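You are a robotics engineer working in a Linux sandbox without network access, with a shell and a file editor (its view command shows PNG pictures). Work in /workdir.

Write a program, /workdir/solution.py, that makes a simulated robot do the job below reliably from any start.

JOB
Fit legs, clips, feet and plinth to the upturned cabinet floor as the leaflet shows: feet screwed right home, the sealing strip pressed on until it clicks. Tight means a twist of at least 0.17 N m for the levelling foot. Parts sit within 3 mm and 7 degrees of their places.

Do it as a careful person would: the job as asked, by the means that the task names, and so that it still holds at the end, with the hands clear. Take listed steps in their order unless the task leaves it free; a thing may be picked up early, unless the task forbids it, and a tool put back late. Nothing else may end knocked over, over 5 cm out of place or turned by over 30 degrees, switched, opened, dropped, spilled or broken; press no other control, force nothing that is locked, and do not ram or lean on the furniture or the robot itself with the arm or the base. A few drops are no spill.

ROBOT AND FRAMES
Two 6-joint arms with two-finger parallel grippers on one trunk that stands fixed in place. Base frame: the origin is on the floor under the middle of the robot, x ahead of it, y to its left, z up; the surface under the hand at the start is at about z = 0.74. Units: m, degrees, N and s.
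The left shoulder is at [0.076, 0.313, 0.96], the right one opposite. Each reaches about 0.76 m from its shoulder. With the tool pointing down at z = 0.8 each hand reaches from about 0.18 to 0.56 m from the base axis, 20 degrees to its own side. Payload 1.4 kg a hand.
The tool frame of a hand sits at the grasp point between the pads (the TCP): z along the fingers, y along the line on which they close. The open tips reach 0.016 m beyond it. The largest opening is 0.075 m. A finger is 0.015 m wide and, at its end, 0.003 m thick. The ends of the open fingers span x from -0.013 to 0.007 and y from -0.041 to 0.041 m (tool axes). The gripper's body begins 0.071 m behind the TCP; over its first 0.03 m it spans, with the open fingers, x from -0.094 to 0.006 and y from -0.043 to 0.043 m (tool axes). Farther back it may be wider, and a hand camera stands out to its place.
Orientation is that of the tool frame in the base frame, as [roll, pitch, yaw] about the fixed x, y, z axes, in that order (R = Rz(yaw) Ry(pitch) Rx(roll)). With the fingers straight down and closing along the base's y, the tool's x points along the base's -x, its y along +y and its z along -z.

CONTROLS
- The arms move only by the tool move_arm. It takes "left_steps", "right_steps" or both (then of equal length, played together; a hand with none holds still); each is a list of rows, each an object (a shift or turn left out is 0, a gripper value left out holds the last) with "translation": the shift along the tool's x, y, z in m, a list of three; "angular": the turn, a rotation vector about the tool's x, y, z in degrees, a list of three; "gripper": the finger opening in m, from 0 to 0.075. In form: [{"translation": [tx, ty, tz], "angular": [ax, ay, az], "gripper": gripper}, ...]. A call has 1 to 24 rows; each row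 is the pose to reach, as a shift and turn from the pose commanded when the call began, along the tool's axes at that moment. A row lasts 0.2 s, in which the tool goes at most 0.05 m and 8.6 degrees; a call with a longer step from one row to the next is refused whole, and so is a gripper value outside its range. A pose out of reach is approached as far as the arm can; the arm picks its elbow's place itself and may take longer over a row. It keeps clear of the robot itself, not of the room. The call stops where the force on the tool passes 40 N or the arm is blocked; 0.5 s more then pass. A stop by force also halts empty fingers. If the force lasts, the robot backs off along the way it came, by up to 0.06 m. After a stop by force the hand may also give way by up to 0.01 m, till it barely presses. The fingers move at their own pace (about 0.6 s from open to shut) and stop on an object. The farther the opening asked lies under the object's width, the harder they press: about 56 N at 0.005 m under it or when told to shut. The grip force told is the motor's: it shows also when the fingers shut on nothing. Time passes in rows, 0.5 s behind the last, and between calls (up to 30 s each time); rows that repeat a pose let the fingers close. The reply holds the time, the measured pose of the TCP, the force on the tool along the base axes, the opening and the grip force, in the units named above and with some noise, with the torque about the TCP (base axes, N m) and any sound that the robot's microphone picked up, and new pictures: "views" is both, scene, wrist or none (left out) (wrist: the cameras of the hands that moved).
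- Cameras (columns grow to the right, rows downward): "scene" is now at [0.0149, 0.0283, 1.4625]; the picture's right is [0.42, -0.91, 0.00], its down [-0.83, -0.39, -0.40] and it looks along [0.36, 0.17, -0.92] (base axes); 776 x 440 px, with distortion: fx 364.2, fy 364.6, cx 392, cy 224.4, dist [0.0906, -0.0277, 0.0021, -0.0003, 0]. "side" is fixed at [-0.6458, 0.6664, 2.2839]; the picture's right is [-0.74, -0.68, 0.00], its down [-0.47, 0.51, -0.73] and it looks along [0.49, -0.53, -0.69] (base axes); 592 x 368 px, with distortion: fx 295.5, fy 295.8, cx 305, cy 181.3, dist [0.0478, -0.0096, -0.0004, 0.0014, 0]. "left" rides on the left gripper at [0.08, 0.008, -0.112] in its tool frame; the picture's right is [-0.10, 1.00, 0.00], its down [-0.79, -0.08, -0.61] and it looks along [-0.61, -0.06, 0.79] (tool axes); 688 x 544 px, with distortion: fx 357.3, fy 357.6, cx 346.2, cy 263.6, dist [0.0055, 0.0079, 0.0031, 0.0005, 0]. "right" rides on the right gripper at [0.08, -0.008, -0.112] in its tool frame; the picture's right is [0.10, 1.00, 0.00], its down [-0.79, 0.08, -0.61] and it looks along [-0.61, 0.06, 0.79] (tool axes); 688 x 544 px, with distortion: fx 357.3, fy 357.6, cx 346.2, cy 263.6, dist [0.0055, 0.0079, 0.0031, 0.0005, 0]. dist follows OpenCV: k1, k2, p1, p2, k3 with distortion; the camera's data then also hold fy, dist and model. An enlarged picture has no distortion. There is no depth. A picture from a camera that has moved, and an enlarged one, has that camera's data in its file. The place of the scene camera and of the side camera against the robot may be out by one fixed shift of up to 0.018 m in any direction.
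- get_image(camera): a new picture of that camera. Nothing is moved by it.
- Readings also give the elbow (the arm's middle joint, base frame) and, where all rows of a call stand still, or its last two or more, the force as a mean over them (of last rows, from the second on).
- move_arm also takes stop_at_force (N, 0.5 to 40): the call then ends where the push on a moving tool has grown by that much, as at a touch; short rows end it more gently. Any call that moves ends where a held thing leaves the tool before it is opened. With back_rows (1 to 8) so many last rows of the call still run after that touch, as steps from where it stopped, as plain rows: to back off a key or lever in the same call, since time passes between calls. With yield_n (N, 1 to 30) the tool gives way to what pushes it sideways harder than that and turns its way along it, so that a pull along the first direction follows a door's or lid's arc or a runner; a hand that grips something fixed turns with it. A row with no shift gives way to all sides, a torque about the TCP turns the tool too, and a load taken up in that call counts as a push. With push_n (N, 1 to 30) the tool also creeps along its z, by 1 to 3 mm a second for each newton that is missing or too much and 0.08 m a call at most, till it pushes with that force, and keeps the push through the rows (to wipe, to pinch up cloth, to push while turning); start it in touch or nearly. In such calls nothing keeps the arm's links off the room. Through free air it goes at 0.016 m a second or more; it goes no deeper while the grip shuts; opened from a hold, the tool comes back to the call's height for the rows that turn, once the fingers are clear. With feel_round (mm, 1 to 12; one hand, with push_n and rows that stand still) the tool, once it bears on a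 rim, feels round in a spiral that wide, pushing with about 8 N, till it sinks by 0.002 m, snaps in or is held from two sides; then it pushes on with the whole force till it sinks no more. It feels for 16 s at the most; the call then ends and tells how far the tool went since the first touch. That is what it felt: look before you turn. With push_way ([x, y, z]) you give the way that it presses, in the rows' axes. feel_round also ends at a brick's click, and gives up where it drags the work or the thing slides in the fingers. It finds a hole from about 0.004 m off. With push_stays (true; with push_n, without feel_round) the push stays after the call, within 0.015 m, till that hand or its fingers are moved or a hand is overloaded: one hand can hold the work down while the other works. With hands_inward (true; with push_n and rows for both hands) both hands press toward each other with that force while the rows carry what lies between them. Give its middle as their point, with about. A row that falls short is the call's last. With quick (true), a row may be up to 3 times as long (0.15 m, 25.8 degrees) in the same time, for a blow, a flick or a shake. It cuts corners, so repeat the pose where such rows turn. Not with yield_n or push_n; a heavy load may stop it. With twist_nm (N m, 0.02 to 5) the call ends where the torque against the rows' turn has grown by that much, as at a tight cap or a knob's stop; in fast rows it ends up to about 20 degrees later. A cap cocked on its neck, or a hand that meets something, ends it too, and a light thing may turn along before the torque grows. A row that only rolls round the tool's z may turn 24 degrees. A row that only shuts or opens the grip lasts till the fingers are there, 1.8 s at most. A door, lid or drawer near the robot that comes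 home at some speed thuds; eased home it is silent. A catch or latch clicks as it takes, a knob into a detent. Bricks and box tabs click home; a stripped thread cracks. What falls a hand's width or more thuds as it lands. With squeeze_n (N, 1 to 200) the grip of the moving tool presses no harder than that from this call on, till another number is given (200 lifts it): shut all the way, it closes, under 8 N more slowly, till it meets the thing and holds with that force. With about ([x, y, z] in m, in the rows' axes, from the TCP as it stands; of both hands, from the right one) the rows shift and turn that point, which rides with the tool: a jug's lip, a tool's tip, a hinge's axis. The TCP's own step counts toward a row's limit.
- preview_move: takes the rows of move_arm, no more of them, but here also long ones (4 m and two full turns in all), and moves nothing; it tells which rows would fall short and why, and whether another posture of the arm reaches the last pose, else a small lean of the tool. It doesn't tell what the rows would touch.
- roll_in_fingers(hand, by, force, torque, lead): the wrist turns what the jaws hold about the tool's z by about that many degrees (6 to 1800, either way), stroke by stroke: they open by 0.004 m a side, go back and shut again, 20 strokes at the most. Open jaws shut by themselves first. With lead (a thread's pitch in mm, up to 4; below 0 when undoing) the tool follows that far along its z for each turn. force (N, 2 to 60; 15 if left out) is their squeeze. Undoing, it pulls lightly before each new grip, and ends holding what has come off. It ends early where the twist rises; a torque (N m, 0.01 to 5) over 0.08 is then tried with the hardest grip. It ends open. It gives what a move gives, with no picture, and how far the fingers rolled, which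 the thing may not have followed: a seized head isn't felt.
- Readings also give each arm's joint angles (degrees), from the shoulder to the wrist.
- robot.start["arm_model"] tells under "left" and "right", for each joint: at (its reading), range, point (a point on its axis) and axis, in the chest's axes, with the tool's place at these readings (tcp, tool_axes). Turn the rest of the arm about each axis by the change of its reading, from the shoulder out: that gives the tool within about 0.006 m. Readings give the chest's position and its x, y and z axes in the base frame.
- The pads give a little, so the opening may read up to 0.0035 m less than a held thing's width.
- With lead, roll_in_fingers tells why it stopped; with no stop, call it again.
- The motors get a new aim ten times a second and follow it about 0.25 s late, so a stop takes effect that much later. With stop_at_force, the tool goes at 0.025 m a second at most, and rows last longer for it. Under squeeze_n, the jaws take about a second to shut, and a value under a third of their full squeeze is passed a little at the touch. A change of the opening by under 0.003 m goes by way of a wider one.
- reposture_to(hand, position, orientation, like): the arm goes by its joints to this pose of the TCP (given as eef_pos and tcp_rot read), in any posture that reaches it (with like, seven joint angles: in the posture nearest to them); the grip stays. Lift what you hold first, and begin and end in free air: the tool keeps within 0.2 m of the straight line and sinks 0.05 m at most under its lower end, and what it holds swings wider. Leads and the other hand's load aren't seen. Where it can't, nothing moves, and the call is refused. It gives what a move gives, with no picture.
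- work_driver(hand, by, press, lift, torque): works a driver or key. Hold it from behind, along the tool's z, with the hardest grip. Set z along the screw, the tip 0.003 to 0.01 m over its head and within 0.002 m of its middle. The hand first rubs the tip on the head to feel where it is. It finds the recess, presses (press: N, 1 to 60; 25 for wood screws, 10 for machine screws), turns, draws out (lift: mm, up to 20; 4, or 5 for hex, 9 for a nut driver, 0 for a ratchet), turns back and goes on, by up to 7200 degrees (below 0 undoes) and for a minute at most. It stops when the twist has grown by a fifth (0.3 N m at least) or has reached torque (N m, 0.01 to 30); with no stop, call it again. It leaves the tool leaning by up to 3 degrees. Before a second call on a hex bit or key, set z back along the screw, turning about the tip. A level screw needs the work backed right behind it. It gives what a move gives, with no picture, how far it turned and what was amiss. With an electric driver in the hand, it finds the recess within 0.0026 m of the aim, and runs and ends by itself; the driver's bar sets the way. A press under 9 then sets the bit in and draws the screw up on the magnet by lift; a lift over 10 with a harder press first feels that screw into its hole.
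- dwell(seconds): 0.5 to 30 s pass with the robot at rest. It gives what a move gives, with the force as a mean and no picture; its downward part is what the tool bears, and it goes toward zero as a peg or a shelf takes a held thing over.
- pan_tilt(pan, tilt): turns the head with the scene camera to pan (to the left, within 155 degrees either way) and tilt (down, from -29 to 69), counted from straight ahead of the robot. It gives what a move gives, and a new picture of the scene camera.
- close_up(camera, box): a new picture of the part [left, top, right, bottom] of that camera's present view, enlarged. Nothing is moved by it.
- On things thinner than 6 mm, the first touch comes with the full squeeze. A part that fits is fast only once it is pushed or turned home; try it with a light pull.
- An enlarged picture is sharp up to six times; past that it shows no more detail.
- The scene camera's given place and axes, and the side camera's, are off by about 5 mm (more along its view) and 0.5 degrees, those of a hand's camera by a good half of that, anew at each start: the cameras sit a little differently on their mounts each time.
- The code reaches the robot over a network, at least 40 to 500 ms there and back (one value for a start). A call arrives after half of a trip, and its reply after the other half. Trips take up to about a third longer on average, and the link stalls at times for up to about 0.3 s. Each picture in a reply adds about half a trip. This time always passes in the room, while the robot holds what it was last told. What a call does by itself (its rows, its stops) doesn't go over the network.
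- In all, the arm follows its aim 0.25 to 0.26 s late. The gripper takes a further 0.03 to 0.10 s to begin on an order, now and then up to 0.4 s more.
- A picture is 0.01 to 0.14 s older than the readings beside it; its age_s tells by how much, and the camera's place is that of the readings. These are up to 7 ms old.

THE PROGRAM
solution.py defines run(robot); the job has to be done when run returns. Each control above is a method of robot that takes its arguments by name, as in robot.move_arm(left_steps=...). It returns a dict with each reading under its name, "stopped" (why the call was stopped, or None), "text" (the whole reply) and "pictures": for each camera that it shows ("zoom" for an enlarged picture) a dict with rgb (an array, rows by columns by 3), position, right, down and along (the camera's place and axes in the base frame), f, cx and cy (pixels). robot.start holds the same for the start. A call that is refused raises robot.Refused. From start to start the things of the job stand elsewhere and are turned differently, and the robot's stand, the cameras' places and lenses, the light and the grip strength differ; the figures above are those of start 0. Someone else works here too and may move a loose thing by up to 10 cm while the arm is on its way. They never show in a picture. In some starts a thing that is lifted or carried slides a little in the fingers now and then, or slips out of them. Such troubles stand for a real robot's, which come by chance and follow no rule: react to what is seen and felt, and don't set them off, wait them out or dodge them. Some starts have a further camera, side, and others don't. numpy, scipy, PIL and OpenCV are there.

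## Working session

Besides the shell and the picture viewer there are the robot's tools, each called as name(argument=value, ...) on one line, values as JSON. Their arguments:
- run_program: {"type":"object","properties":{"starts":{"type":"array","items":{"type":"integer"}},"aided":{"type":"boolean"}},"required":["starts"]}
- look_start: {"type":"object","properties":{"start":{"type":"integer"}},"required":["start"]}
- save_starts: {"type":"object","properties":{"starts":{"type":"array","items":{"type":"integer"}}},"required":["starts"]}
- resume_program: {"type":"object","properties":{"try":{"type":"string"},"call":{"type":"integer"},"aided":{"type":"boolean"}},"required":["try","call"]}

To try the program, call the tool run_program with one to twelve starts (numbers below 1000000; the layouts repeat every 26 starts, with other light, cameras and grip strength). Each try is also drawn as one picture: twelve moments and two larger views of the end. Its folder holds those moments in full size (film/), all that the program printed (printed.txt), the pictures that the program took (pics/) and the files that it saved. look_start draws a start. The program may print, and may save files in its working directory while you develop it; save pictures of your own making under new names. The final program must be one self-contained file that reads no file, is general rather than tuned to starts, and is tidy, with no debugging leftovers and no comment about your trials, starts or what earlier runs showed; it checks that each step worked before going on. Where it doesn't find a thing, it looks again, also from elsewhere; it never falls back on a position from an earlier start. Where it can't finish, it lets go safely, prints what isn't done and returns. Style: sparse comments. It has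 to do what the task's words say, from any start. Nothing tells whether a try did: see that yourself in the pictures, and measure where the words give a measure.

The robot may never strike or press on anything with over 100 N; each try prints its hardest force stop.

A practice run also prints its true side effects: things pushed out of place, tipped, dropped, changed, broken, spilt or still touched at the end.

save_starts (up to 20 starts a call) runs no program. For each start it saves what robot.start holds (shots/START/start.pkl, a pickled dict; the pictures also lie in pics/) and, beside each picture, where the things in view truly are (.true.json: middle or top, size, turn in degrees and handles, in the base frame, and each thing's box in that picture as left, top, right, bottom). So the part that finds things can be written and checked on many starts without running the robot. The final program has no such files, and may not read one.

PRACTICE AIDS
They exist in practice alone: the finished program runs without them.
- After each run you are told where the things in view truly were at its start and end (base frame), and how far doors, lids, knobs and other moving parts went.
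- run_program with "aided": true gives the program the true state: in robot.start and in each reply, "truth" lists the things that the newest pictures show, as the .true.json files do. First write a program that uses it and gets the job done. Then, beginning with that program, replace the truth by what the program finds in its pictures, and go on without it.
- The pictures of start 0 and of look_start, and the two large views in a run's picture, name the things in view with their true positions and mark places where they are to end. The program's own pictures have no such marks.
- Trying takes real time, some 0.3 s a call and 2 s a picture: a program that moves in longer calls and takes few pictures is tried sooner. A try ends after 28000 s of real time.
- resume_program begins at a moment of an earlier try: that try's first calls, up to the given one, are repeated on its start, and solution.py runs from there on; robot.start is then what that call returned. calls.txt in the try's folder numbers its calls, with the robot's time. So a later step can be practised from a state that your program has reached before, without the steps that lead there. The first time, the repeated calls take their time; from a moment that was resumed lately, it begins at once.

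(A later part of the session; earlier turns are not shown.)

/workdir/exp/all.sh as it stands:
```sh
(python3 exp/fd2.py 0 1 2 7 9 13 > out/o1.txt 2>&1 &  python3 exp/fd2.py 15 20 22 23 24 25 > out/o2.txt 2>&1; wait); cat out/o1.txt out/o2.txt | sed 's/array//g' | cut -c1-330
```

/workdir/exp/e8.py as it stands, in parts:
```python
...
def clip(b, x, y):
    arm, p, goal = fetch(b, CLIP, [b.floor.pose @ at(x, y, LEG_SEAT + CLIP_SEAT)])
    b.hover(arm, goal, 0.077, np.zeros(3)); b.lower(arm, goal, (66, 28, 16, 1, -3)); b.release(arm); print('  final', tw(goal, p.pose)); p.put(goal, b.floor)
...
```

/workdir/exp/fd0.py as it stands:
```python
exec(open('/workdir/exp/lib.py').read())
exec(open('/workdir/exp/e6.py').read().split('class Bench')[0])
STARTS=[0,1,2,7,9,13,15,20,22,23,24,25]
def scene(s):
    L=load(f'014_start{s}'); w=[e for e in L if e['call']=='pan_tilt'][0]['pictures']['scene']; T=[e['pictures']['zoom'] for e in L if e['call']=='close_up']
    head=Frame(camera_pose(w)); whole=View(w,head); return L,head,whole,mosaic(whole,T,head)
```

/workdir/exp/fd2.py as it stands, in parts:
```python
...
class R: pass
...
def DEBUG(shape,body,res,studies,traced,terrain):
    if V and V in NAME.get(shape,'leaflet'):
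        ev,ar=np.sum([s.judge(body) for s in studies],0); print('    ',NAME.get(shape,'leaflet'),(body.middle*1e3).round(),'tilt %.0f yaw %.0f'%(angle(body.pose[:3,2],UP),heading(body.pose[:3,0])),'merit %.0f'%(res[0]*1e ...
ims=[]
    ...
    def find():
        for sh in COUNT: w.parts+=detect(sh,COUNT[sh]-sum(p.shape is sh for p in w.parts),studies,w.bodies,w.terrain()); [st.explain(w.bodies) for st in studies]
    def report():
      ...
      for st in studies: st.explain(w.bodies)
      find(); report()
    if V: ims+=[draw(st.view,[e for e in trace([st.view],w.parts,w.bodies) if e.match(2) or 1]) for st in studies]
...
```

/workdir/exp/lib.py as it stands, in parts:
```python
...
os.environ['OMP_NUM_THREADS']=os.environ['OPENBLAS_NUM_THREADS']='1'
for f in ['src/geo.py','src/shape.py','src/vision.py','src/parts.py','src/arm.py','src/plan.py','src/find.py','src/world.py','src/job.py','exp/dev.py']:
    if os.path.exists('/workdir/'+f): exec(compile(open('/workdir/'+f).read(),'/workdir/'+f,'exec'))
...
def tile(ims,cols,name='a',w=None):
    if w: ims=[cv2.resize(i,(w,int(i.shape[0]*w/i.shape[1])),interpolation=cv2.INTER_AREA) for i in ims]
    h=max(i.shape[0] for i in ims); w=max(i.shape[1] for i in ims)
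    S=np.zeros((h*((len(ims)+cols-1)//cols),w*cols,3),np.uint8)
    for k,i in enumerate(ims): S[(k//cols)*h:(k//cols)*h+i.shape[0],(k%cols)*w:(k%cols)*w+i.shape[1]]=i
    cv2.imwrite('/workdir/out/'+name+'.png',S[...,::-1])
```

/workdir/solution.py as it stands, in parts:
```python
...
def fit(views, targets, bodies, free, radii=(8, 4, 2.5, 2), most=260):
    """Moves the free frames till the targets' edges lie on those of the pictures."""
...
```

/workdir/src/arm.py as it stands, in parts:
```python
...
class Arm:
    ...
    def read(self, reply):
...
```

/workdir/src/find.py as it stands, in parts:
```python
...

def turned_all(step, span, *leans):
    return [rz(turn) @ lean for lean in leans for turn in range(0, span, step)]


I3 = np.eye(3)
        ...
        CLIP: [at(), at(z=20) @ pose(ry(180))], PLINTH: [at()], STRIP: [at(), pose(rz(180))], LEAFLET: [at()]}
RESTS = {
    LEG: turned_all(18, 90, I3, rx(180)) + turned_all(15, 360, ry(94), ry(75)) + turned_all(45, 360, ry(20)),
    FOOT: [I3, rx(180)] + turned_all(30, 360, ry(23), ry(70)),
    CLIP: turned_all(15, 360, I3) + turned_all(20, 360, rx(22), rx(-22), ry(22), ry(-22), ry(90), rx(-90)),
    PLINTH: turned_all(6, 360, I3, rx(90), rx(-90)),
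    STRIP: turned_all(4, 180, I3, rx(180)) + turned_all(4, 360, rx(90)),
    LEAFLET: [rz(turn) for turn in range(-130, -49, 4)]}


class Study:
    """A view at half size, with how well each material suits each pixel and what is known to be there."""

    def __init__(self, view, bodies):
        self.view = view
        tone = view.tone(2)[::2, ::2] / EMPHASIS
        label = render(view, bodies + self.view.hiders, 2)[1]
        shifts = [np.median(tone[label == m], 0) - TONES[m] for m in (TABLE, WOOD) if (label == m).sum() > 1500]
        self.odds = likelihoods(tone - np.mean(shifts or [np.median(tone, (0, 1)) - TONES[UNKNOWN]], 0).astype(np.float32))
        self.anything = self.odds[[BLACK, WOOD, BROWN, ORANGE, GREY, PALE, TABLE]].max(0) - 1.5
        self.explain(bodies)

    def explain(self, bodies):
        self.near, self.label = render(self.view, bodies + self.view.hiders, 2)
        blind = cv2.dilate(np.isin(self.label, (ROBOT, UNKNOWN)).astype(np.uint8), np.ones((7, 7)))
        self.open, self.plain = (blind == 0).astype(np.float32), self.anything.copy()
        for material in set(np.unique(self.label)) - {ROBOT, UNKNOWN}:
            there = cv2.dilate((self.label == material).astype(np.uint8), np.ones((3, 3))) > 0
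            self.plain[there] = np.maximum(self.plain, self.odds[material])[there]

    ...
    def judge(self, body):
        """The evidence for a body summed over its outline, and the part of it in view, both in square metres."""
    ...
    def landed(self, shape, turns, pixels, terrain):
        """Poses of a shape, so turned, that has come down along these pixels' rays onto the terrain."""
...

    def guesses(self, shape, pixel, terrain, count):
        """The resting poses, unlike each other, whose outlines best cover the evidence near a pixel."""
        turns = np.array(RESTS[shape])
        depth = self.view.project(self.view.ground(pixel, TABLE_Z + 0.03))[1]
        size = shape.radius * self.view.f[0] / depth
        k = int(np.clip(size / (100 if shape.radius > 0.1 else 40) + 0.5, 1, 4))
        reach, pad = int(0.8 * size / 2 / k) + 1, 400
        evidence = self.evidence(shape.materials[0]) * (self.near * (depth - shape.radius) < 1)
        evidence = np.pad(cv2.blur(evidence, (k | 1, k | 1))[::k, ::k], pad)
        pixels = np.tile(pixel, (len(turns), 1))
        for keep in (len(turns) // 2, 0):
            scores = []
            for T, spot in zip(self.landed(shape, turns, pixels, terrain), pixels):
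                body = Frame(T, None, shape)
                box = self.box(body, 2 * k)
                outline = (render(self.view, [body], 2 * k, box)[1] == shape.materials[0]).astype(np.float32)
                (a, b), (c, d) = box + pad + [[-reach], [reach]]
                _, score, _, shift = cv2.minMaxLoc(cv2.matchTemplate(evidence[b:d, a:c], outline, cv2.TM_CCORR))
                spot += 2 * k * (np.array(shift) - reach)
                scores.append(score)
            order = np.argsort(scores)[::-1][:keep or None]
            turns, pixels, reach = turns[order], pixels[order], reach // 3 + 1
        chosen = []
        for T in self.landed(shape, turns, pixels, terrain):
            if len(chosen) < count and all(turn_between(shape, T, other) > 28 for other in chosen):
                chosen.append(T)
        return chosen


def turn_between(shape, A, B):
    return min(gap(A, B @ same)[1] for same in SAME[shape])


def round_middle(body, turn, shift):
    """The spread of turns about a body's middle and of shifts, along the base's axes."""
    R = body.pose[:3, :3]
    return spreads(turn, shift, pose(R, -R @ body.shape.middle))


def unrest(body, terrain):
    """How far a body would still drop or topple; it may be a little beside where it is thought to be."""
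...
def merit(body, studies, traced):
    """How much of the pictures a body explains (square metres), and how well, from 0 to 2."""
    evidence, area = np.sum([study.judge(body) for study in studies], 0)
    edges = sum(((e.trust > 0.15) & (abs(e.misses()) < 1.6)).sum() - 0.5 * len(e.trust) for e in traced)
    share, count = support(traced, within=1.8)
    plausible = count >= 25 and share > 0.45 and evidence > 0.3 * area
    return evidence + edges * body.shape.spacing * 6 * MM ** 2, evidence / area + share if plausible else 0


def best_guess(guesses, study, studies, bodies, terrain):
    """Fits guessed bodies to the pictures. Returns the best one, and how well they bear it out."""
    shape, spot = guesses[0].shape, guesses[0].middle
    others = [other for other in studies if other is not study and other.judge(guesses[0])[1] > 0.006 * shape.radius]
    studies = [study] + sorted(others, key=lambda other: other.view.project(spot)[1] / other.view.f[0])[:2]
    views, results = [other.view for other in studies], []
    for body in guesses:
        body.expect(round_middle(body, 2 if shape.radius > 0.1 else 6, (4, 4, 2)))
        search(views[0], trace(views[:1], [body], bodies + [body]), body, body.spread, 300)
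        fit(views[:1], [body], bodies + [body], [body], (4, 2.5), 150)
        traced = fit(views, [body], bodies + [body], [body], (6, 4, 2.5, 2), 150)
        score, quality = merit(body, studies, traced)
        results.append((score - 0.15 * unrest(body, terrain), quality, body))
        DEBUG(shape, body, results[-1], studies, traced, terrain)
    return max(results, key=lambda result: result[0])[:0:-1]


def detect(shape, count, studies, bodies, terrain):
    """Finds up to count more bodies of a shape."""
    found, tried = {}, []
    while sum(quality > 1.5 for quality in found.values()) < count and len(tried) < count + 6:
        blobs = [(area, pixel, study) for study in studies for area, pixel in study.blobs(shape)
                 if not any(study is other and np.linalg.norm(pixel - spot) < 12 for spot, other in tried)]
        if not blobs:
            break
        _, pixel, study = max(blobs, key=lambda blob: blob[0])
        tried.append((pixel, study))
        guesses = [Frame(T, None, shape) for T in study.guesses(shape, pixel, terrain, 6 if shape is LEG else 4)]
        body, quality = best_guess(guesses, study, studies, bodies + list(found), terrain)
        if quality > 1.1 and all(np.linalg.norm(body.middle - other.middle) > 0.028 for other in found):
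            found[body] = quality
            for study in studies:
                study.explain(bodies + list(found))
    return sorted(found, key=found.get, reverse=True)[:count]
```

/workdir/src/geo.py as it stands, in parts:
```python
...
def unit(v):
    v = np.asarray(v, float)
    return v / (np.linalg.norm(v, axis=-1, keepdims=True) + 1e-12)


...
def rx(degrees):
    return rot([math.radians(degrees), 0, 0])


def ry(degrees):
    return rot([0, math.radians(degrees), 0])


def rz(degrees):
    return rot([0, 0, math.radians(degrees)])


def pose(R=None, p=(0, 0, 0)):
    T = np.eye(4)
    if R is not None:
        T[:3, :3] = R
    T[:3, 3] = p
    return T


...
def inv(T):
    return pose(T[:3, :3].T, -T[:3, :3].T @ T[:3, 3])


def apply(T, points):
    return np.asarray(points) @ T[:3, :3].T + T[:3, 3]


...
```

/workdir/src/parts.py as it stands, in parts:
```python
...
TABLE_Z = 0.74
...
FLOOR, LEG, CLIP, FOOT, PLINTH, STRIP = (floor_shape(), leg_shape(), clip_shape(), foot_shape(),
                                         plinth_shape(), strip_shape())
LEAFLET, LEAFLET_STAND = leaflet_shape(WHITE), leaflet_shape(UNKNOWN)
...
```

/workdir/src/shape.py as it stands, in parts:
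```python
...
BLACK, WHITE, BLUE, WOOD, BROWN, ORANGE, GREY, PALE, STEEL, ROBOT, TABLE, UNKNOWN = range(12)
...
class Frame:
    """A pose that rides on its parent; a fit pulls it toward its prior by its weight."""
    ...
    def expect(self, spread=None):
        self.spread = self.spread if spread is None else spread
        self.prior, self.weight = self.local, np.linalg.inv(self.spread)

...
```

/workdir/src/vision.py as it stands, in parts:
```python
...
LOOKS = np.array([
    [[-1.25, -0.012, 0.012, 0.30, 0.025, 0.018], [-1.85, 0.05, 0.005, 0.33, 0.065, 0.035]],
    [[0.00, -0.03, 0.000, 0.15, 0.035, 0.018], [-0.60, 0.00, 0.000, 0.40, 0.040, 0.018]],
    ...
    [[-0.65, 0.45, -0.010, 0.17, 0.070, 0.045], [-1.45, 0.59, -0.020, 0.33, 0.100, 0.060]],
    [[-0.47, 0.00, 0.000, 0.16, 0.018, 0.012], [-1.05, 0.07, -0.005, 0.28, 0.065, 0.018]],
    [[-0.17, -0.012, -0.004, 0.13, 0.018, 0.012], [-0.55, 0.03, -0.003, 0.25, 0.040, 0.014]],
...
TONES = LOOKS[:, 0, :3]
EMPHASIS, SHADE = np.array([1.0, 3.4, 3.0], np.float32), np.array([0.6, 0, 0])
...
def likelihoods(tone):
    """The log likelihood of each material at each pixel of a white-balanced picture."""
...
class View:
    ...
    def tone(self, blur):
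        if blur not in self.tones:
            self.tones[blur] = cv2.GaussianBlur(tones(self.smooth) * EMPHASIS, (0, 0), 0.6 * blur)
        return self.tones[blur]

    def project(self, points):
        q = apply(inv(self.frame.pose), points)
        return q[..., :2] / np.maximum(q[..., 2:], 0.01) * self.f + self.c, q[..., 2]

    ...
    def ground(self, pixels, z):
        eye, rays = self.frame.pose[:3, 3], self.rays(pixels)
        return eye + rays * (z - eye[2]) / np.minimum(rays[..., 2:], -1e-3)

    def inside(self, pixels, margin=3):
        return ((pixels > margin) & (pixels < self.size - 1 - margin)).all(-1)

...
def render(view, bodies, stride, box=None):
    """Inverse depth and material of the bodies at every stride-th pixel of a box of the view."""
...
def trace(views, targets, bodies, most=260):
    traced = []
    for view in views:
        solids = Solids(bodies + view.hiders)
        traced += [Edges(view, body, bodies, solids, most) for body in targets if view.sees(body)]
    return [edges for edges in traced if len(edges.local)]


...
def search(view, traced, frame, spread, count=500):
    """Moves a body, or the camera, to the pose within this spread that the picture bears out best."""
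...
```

View /workdir/out/a.png

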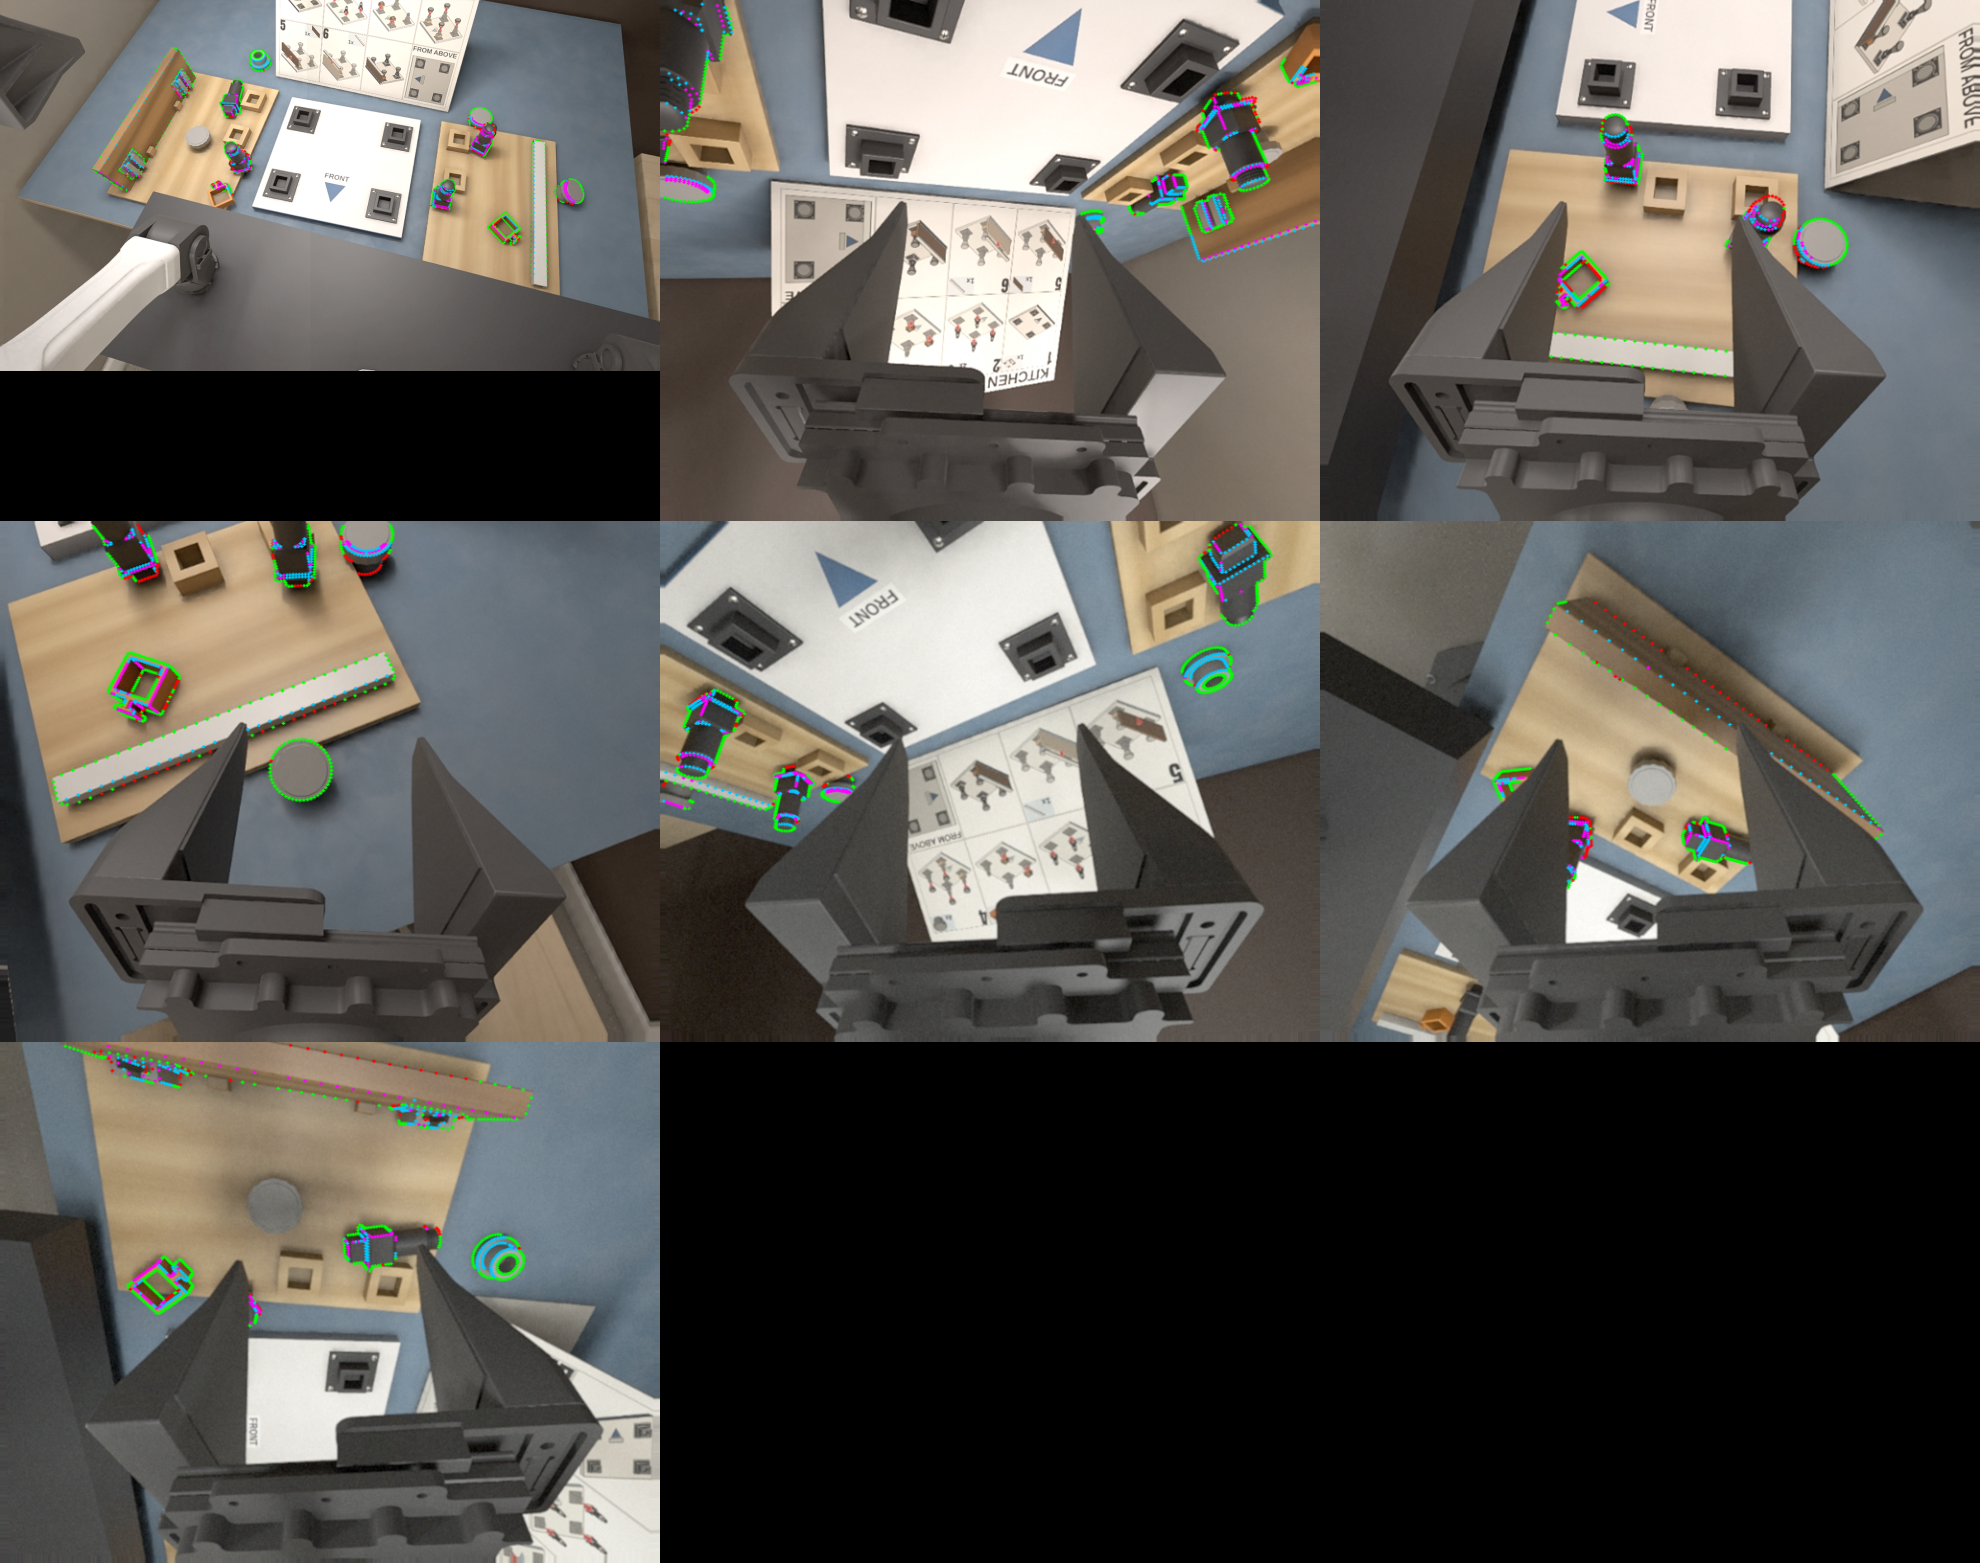

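```bash
cd /workdir && python3 - <<'E'
p='src/find.py'; s=open(p).read()
a=s.index("        tone = view.tone(2)[::2, ::2] / EMPHASIS"); b=s.index("        self.explain(bodies)")
s=s[:a]+'''        tone = view.tone(2)[::2, ::2] / EMPHASIS
        label = render(view, bodies + view.hiders, 2)[1]
        excess, known = tone - TONES[label], np.isin(label, (TABLE, WOOD))
        cast = np.median(excess[known if known.sum() > 1500 else label != ROBOT], 0)
        known = (known & (np.linalg.norm((excess - cast)[..., 1:], axis=-1) < 0.05)).astype(np.float32)
        light, weight = (cv2.GaussianBlur(image, (0, 0), 14) for image in (known * (excess - cast)[..., 0], known))
        tone[..., 0] -= light / (weight + 0.03)
        self.odds = likelihoods(tone - cast)
        self.anything = np.maximum(self.odds[[WOOD, BROWN, ORANGE, TABLE]].max(0) - 1.5, self.odds[[BLACK, GREY]].max(0) - 2.2)
'''+s[b:]
s=s.replace("evidence > 0.3 * area","evidence > 0.2 * area")
open(p,'w').write(s)
p='src/vision.py'; s=open(p).read()
s=s.replace("[[-0.47, 0.00, 0.000, 0.16,","[[-0.45, 0.00, 0.000, 0.19,")
open(p,'w').write(s)
E
bash exp/all.sh
```

```text
0 12  |  clip[0.197, 0.08] d5 T12/26 y1 | t leg[0.407, 0.442] d5 T87/101 y-123 |  foot[0.324, 0.725] d9 T14/0 y30 |  foot[0.355, -0.203] d4 T18/0 y-9 |  foot[0.361, 0.6] d1 T8/0 y-146 |  foot[0.203, 0.0] d7 T25/0 y8 | strip[0.308, -0.14] d8 T2/0 y-0 [] t 10.9
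1 12  | t leg[0.727, 0.413] d7 T79/94 y18 [] t 13.2
2 11  | t leg[0.431, 0.436] d4 T98/100 y133 MISS t leg[0.442, -0.023] [] t 14.2
7 12  |  foot[0.563, 0.422] d7 T25/180 y-13 |  foot[0.316, 0.457] d2 T6/0 y96 [] t 16.8
9 12  | t leg[0.487, -0.06] d7 T82/94 y177 |  foot[0.385, 0.684] d7 T13/0 y-132 |  foot[0.425, -0.247] d4 T11/0 y-7 [] t 11.3
13 12  | t leg[0.492, 0.449] d4 T101/100 y-161 |  foot[0.408, 0.497] d5 T22/0 y-133 [] t 10.1
15 12  MISS t leg[0.668, -0.128] | linth[0.412, 0.615] d4 T90/90 y-180 |  foot[0.485, 0.316] d6 T18/0 y91 |  foot[0.509, -0.202] d3 T14/0 y-145 ['FALSE leg [ 0.64 -0.13  0.79]'] t 15.0
20 11  | t leg[0.447, 0.421] d15 T164/21 y64 MISS  foot[0.205, 0.286] [] t 16.6
22 12  | t leg[0.617, 0.43] d13 T0/0 y-89 |  foot[0.495, 0.655] d8 T7/0 y164 [] t 9.6
23 12  MISS t leg[0.298, 0.421] | t leg[0.345, 0.006] d4 T78/82 y73 MISS t leg[0.26, 0.464] ['FALSE leg [0.13 0.44 0.85]'] t 14.9
24 12  | t leg[0.398, 0.417] d5 T79/78 y-177 |  foot[0.477, 0.016] d4 T14/0 y-75 [] t 12.8
25 12  | t leg[0.66, 0.41] d9 T89/92 y112 | t leg[0.4, 0.426] d7 T99/100 y129 | linth[0.492, 0.774] d2 T90/90 y180 |  foot[0.625, -0.097] d1 T8/0 y-168 [] t 12.7
```

```bash
cd /workdir && python3 - <<'E'
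p='src/find.py'; s=open(p).read()
a=s.index("def turned_all"); b=s.index("I3 = ")
s=s[:a]+'''def families(step, span, *leans):
    return [[rz(turn) @ lean for turn in range(0, span, step)] for lean in leans]


'''+s[b:]
a=s.index("RESTS = {"); b=s.index("class Study")
s=s[:a]+'''RESTS = {
    LEG: families(18, 90, I3, rx(180)) + families(15, 360, ry(94), ry(76), ry(104)) + families(45, 360, ry(20)),
    FOOT: [[I3], [rx(180)]] + families(30, 360, ry(23), ry(70)),
    CLIP: families(15, 360, I3, rx(22), rx(-22), ry(22), ry(-22), ry(90)),
    PLINTH: families(6, 360, I3, rx(90), rx(-90)),
    STRIP: families(4, 180, I3, rx(180)) + families(4, 360, rx(90)),
    LEAFLET: [[rz(turn) for turn in range(-130, -49, 4)]]}
LOOKALIKES = {
    LEG: [rz(30), rz(60), rx(180), rx(180) @ rz(45)],
    FOOT: [rx(180)],
    CLIP: [rz(90), rz(180), rz(270)],
    PLINTH: [ry(180), rz(180), rx(180)],
    STRIP: [rx(180)],
    LEAFLET: []}


'''+s[b:]
a=s.index("    def guesses"); b=s.index("def turn_between")
s=s[:a]+'''    def guesses(self, shape, pixel, terrain):
        """For each way of resting, the bodies whose outlines best cover the evidence near a pixel."""
        depth = self.view.project(self.view.ground(pixel, TABLE_Z + 0.03))[1]
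        size = shape.radius * self.view.f[0] / depth
        k = int(np.clip(size / (100 if shape.radius > 0.1 else 50) + 0.5, 1, 4))
        evidence, pad = self.evidence(shape.materials[0]) * (self.near * (depth - shape.radius) < 1), 400
        evidence = np.pad(cv2.blur(evidence, (k | 1, k | 1))[::k, ::k], pad)
        ranked = []
        for turns in map(np.array, RESTS[shape]):
            pixels, reach = np.tile(pixel, (len(turns), 1)), min(int(0.4 * size / k) + 1, 150)
            for _ in range(2):
                scores = []
                for T, spot in zip(self.landed(shape, turns, pixels, terrain), pixels):
                    body = Frame(T, None, shape)
                    box = self.box(body, 2 * k)
                    outline = (render(self.view, [body], 2 * k, box)[1] == shape.materials[0]).astype(np.float32)
                    (a, b), (c, d) = box + pad + [[-reach], [reach]]
                    _, score, _, shift = cv2.minMaxLoc(cv2.matchTemplate(evidence[b:d, a:c], outline, cv2.TM_CCORR))
                    spot += 2 * k * (np.array(shift) - reach)
                    scores.append(score)
                order = np.argsort(scores)[::-1][:len(turns) // 2 + 1]
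                turns, pixels, reach = turns[order], pixels[order], reach // 3 + 1
            poses = self.landed(shape, turns, pixels, terrain)
            unlike = [i for i, T in enumerate(poses) if turn_between(shape, T, poses[0]) > 30][:1]
            ranked += [(scores[order[i]], Frame(poses[i], None, shape)) for i in [0] + unlike]
        top = max(score for score, _ in ranked)
        return [body for score, body in sorted(ranked, key=lambda entry: -entry[0]) if score >= top - 0.4 * abs(top)][:9]


'''+s[b:]
a=s.index("def best_guess"); b=s.index("def detect")
s=s[:a]+'''def lookalikes(body):
    centre = pose(None, body.shape.middle if body.shape is not CLIP else (0, 0, 0.01))
    return [Frame(body.pose @ centre @ pose(R) @ inv(centre), None, body.shape) for R in LOOKALIKES[body.shape]]


def best_guess(guesses, study, studies, bodies, terrain):
    """Fits guessed bodies to the pictures. Returns the best one, and how well they bear it out."""
    shape, spot = guesses[0].shape, guesses[0].middle
    others = [other for other in studies if other is not study and other.judge(guesses[0])[1] > 0.01 * shape.radius]
    studies = [study] + sorted(others, key=lambda other: other.view.project(spot)[1] / other.view.f[0])[:2]
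    views = [other.view for other in studies]

    def tried(body):
        scene, loose = bodies + [body], round_middle(body, 2 if shape.radius > 0.1 else 6, (4, 4, 2))
        body.expect(loose)
        search(views[0], trace(views[:1], [body], scene), body, loose, 300)
        fit(views[:1], [body], scene, [body], (4, 2.5), 150)
        if len(views) > 1:
            ray = np.append(np.zeros(3), unit(apply(inv(body.pose), views[0].frame.pose[:3, 3]) - shape.middle))
            search(views[1], trace(views[1:2], [body], scene), body, body.spread * 4 + np.outer(ray, ray) * 0.006 ** 2, 200)
            body.expect(loose)
        traced = fit(views, [body], scene, [body], (5, 3.5, 2.5, 2), 150)
        score, quality = merit(body, studies, traced)
        score -= 0.15 * unrest(body, terrain)
        DEBUG(shape, body, (score, quality), studies, traced, terrain)
        return score, quality, body

    best = max(map(tried, guesses), key=lambda result: result[0])
    if best[1] > 0.8:
        best = max([best, *map(tried, lookalikes(best[2]))], key=lambda result: result[0])
    return best[2], best[1]


'''+s[b:]
s=s.replace("""        guesses = [Frame(T, None, shape) for T in study.guesses(shape, pixel, terrain, 6 if shape is LEG else 4)]
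        body, quality = best_guess(guesses, study""","""        body, quality = best_guess(study.guesses(shape, pixel, terrain), study""")
open(p,'w').write(s)
E
bash exp/all.sh
```

```text
0 12  | t leg[0.407, 0.442] d6 T93/101 y-2 | strip[0.308, -0.14] d8 T3/0 y-0 [] t 15.4
1 12  [] t 17.4
2 11  MISS t leg[0.442, -0.023] [] t 18.8
7 12  [] t 20.0
9 12  [] t 14.9
13 12  |  foot[0.364, -0.034] d1 T6/0 y102 [] t 13.8
15 12  | linth[0.412, 0.615] d4 T90/90 y-180 [] t 19.8
20 12  [] t 22.9
22 12  [] t 15.3
23 12  |  clip[0.204, -0.046] d8 T0/0 y-90 MISS t leg[0.298, 0.421] MISS t leg[0.26, 0.464] ['FALSE leg [0.13 0.46 0.83]'] t 19.7
24 12  [] t 15.6
25 12  | linth[0.492, 0.774] d1 T90/90 y180 [] t 17.6
```

```bash
cd /workdir && V=leg python3 exp/fd2.py 2 | cut -c1-140 | grep -E "\[ ?4[2-6].\. +-" | head -24
```

```text
     leg [454. -13. 768.] tilt 95 yaw 176 merit 1800 q 0.00 unrest 0.4 ev 0.09 area 6221 sup 0.74 167 3
     leg [431. -10. 803.] tilt 11 yaw -9 merit -3362 q 0.00 unrest 1.7 ev -0.21 area 6949 sup 0.31 185 3
     leg [454. -13. 768.] tilt 95 yaw 175 merit 1800 q 0.00 unrest 0.4 ev 0.09 area 6221 sup 0.74 167 3
     leg [454. -14. 771.] tilt 77 yaw 140 merit -2028 q 0.00 unrest 7.6 ev -0.03 area 5690 sup 0.36 174 3
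     leg [433. -12. 793.] tilt 20 yaw -5 merit -3054 q 0.00 unrest 4.0 ev -0.20 area 7120 sup 0.39 202 3
     leg [454. -13. 768.] tilt 95 yaw 177 merit 1788 q 0.00 unrest 0.4 ev 0.09 area 6217 sup 0.74 167 3
     leg [433. -11. 791.] tilt 171 yaw -7 merit -4166 q 0.00 unrest 3.1 ev -0.28 area 6133 sup 0.21 159 3
     leg [454. -13. 763.] tilt 91 yaw 70 merit -1494 q 0.00 unrest 3.0 ev -0.03 area 6072 sup 0.35 188 3
     leg [454. -15. 762.] tilt 92 yaw 71 merit -1618 q 0.00 unrest 5.9 ev -0.03 area 6059 sup 0.48 151 3
     leg [454. -13. 768.] tilt 95 yaw 167 merit 2123 q 0.00 unrest 0.5 ev 0.14 area 6664 sup 0.72 183 3
     leg [453. -14. 767.] tilt 82 yaw -5 merit -759 q 0.00 unrest 6.9 ev 0.08 area 6931 sup 0.57 191 3
     leg [454. -13. 768.] tilt 95 yaw 169 merit 2106 q 0.00 unrest 0.5 ev 0.14 area 6669 sup 0.72 183 3
     leg [428. -21. 796.] tilt 25 yaw -81 merit -1579 q 0.00 unrest 3.4 ev 0.01 area 5025 sup 0.36 145 3
     leg [446. -25. 781.] tilt 72 yaw -50 merit -3680 q 0.00 unrest 5.0 ev -0.20 area 7063 sup 0.29 210 3
     leg [428. -17. 783.] tilt 22 yaw -146 merit -2096 q 0.00 unrest 4.5 ev -0.02 area 4947 sup 0.30 149 3
     leg [450. -28. 770.] tilt 94 yaw 166 merit -3234 q 0.00 unrest 0.3 ev -0.25 area 6663 sup 0.22 217 3
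     leg [446. -26. 779.] tilt 94 yaw -170 merit -3287 q 0.00 unrest 2.4 ev -0.22 area 6745 sup 0.27 199 3
     leg [454. -15. 767.] tilt 95 yaw -161 merit 1062 q 0.00 unrest 0.7 ev 0.06 area 6249 sup 0.56 191 3
     leg [454. -13. 768.] tilt 95 yaw 178 merit 1755 q 0.00 unrest 0.4 ev 0.09 area 6224 sup 0.74 168 3
     leg [439. -19. 766.] tilt 103 yaw 159 merit -4349 q 0.00 unrest 6.8 ev -0.33 area 6495 sup 0.31 179 3
     leg [431.  -7. 772.] tilt 80 yaw 115 merit -2916 q 0.00 unrest 4.6 ev -0.21 area 6255 sup 0.28 164 3
     leg [ 451. -200.  759.] tilt 93 yaw -135 merit -6690 q 0.00 unrest 5.5 ev -0.60 area 7642 sup 0.14 154 3
     leg [ 453. -195.  768.] tilt 109 yaw -150 merit -5259 q 0.00 unrest 7.1 ev -0.53 area 5552 sup 0.19 138 3
     leg [ 452. -200.  757.] tilt 101 yaw 178 merit -6336 q 0.00 unrest 3.3 ev -0.58 area 6771 sup 0.08 147 3
```

```bash
cd /workdir && cat > exp/fd3.py <<'E'
src=open('/workdir/exp/fd2.py').read().split("      find(); report()")[0].replace("ims=[]","ims=[];ARG=sys.argv[2:];sys.argv=sys.argv[:2]"); exec(src)
P=np.array([float(a) for a in ARG[1:]]); m=globals()[ARG[0]]; ims=[]
for st in studies:
    px,d=st.view.project(P)
    if not st.view.inside(px): continue
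    x,y=(px/2).astype(int); e=st.evidence(m); r=45
    for im in (st.view.rgb[::2,::2],np.dstack([np.clip(-e,0,1)*200,np.clip(e,0,1)*255,(1-st.open)*90]).astype(np.uint8)):
        ims.append(cv2.resize(np.pad(im,((r,r),(r,r),(0,0)))[y:y+2*r,x:x+2*r],(240,240),interpolation=cv2.INTER_NEAREST))
tile(ims,8)
E
python3 exp/fd3.py 2 BLACK 0.454 -0.013 0.768
```

```text
(no output)
```

View /workdir/out/a.png

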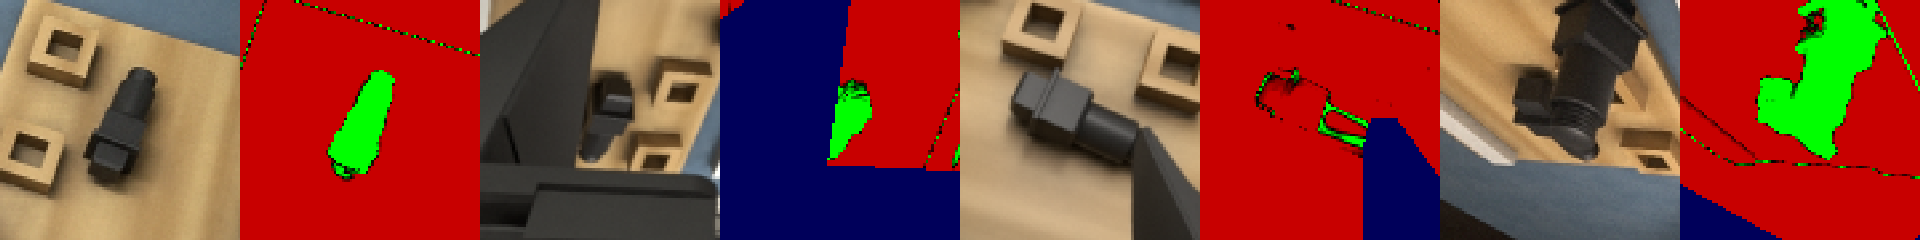

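```bash
cd /workdir && sed -i 's/\[\[-1.25, -0.012, 0.012, 0.30, 0.025, 0.018\]/[[-1.15, -0.012, 0.008, 0.42, 0.022, 0.016]/' src/vision.py && sed -i 's/\[BLACK, GREY\]\].max(0) - 2.2/[BLACK, GREY]].max(0) - 3/' src/find.py && bash exp/all.sh
```

```text
0 12  | t leg[0.407, 0.442] d4 T95/101 y68 | strip[0.308, -0.14] d8 T3/0 y-0 [] t 15.7
1 12  [] t 14.4
2 12  |  foot[0.461, -0.194] d9 T19/24 y-100 [] t 20.3
7 12  |  foot[0.521, -0.121] d1 T7/0 y-149 [] t 20.8
9 12  [] t 16.5
13 12  [] t 15.6
15 12  | t leg[0.668, -0.128] d9 T89/94 y-98 | linth[0.412, 0.615] d4 T90/90 y-180 [] t 20.8
20 12  | t leg[0.485, 0.418] d7 T10/0 y-18 [] t 20.7
22 12  [] t 17.3
23 11  |  clip[0.204, -0.046] d8 T1/0 y-90 MISS t leg[0.298, 0.421] MISS t leg[0.26, 0.464] [] t 21.6
24 12  [] t 18.8
25 12  | linth[0.492, 0.774] d1 T90/90 y180 [] t 20.2
```

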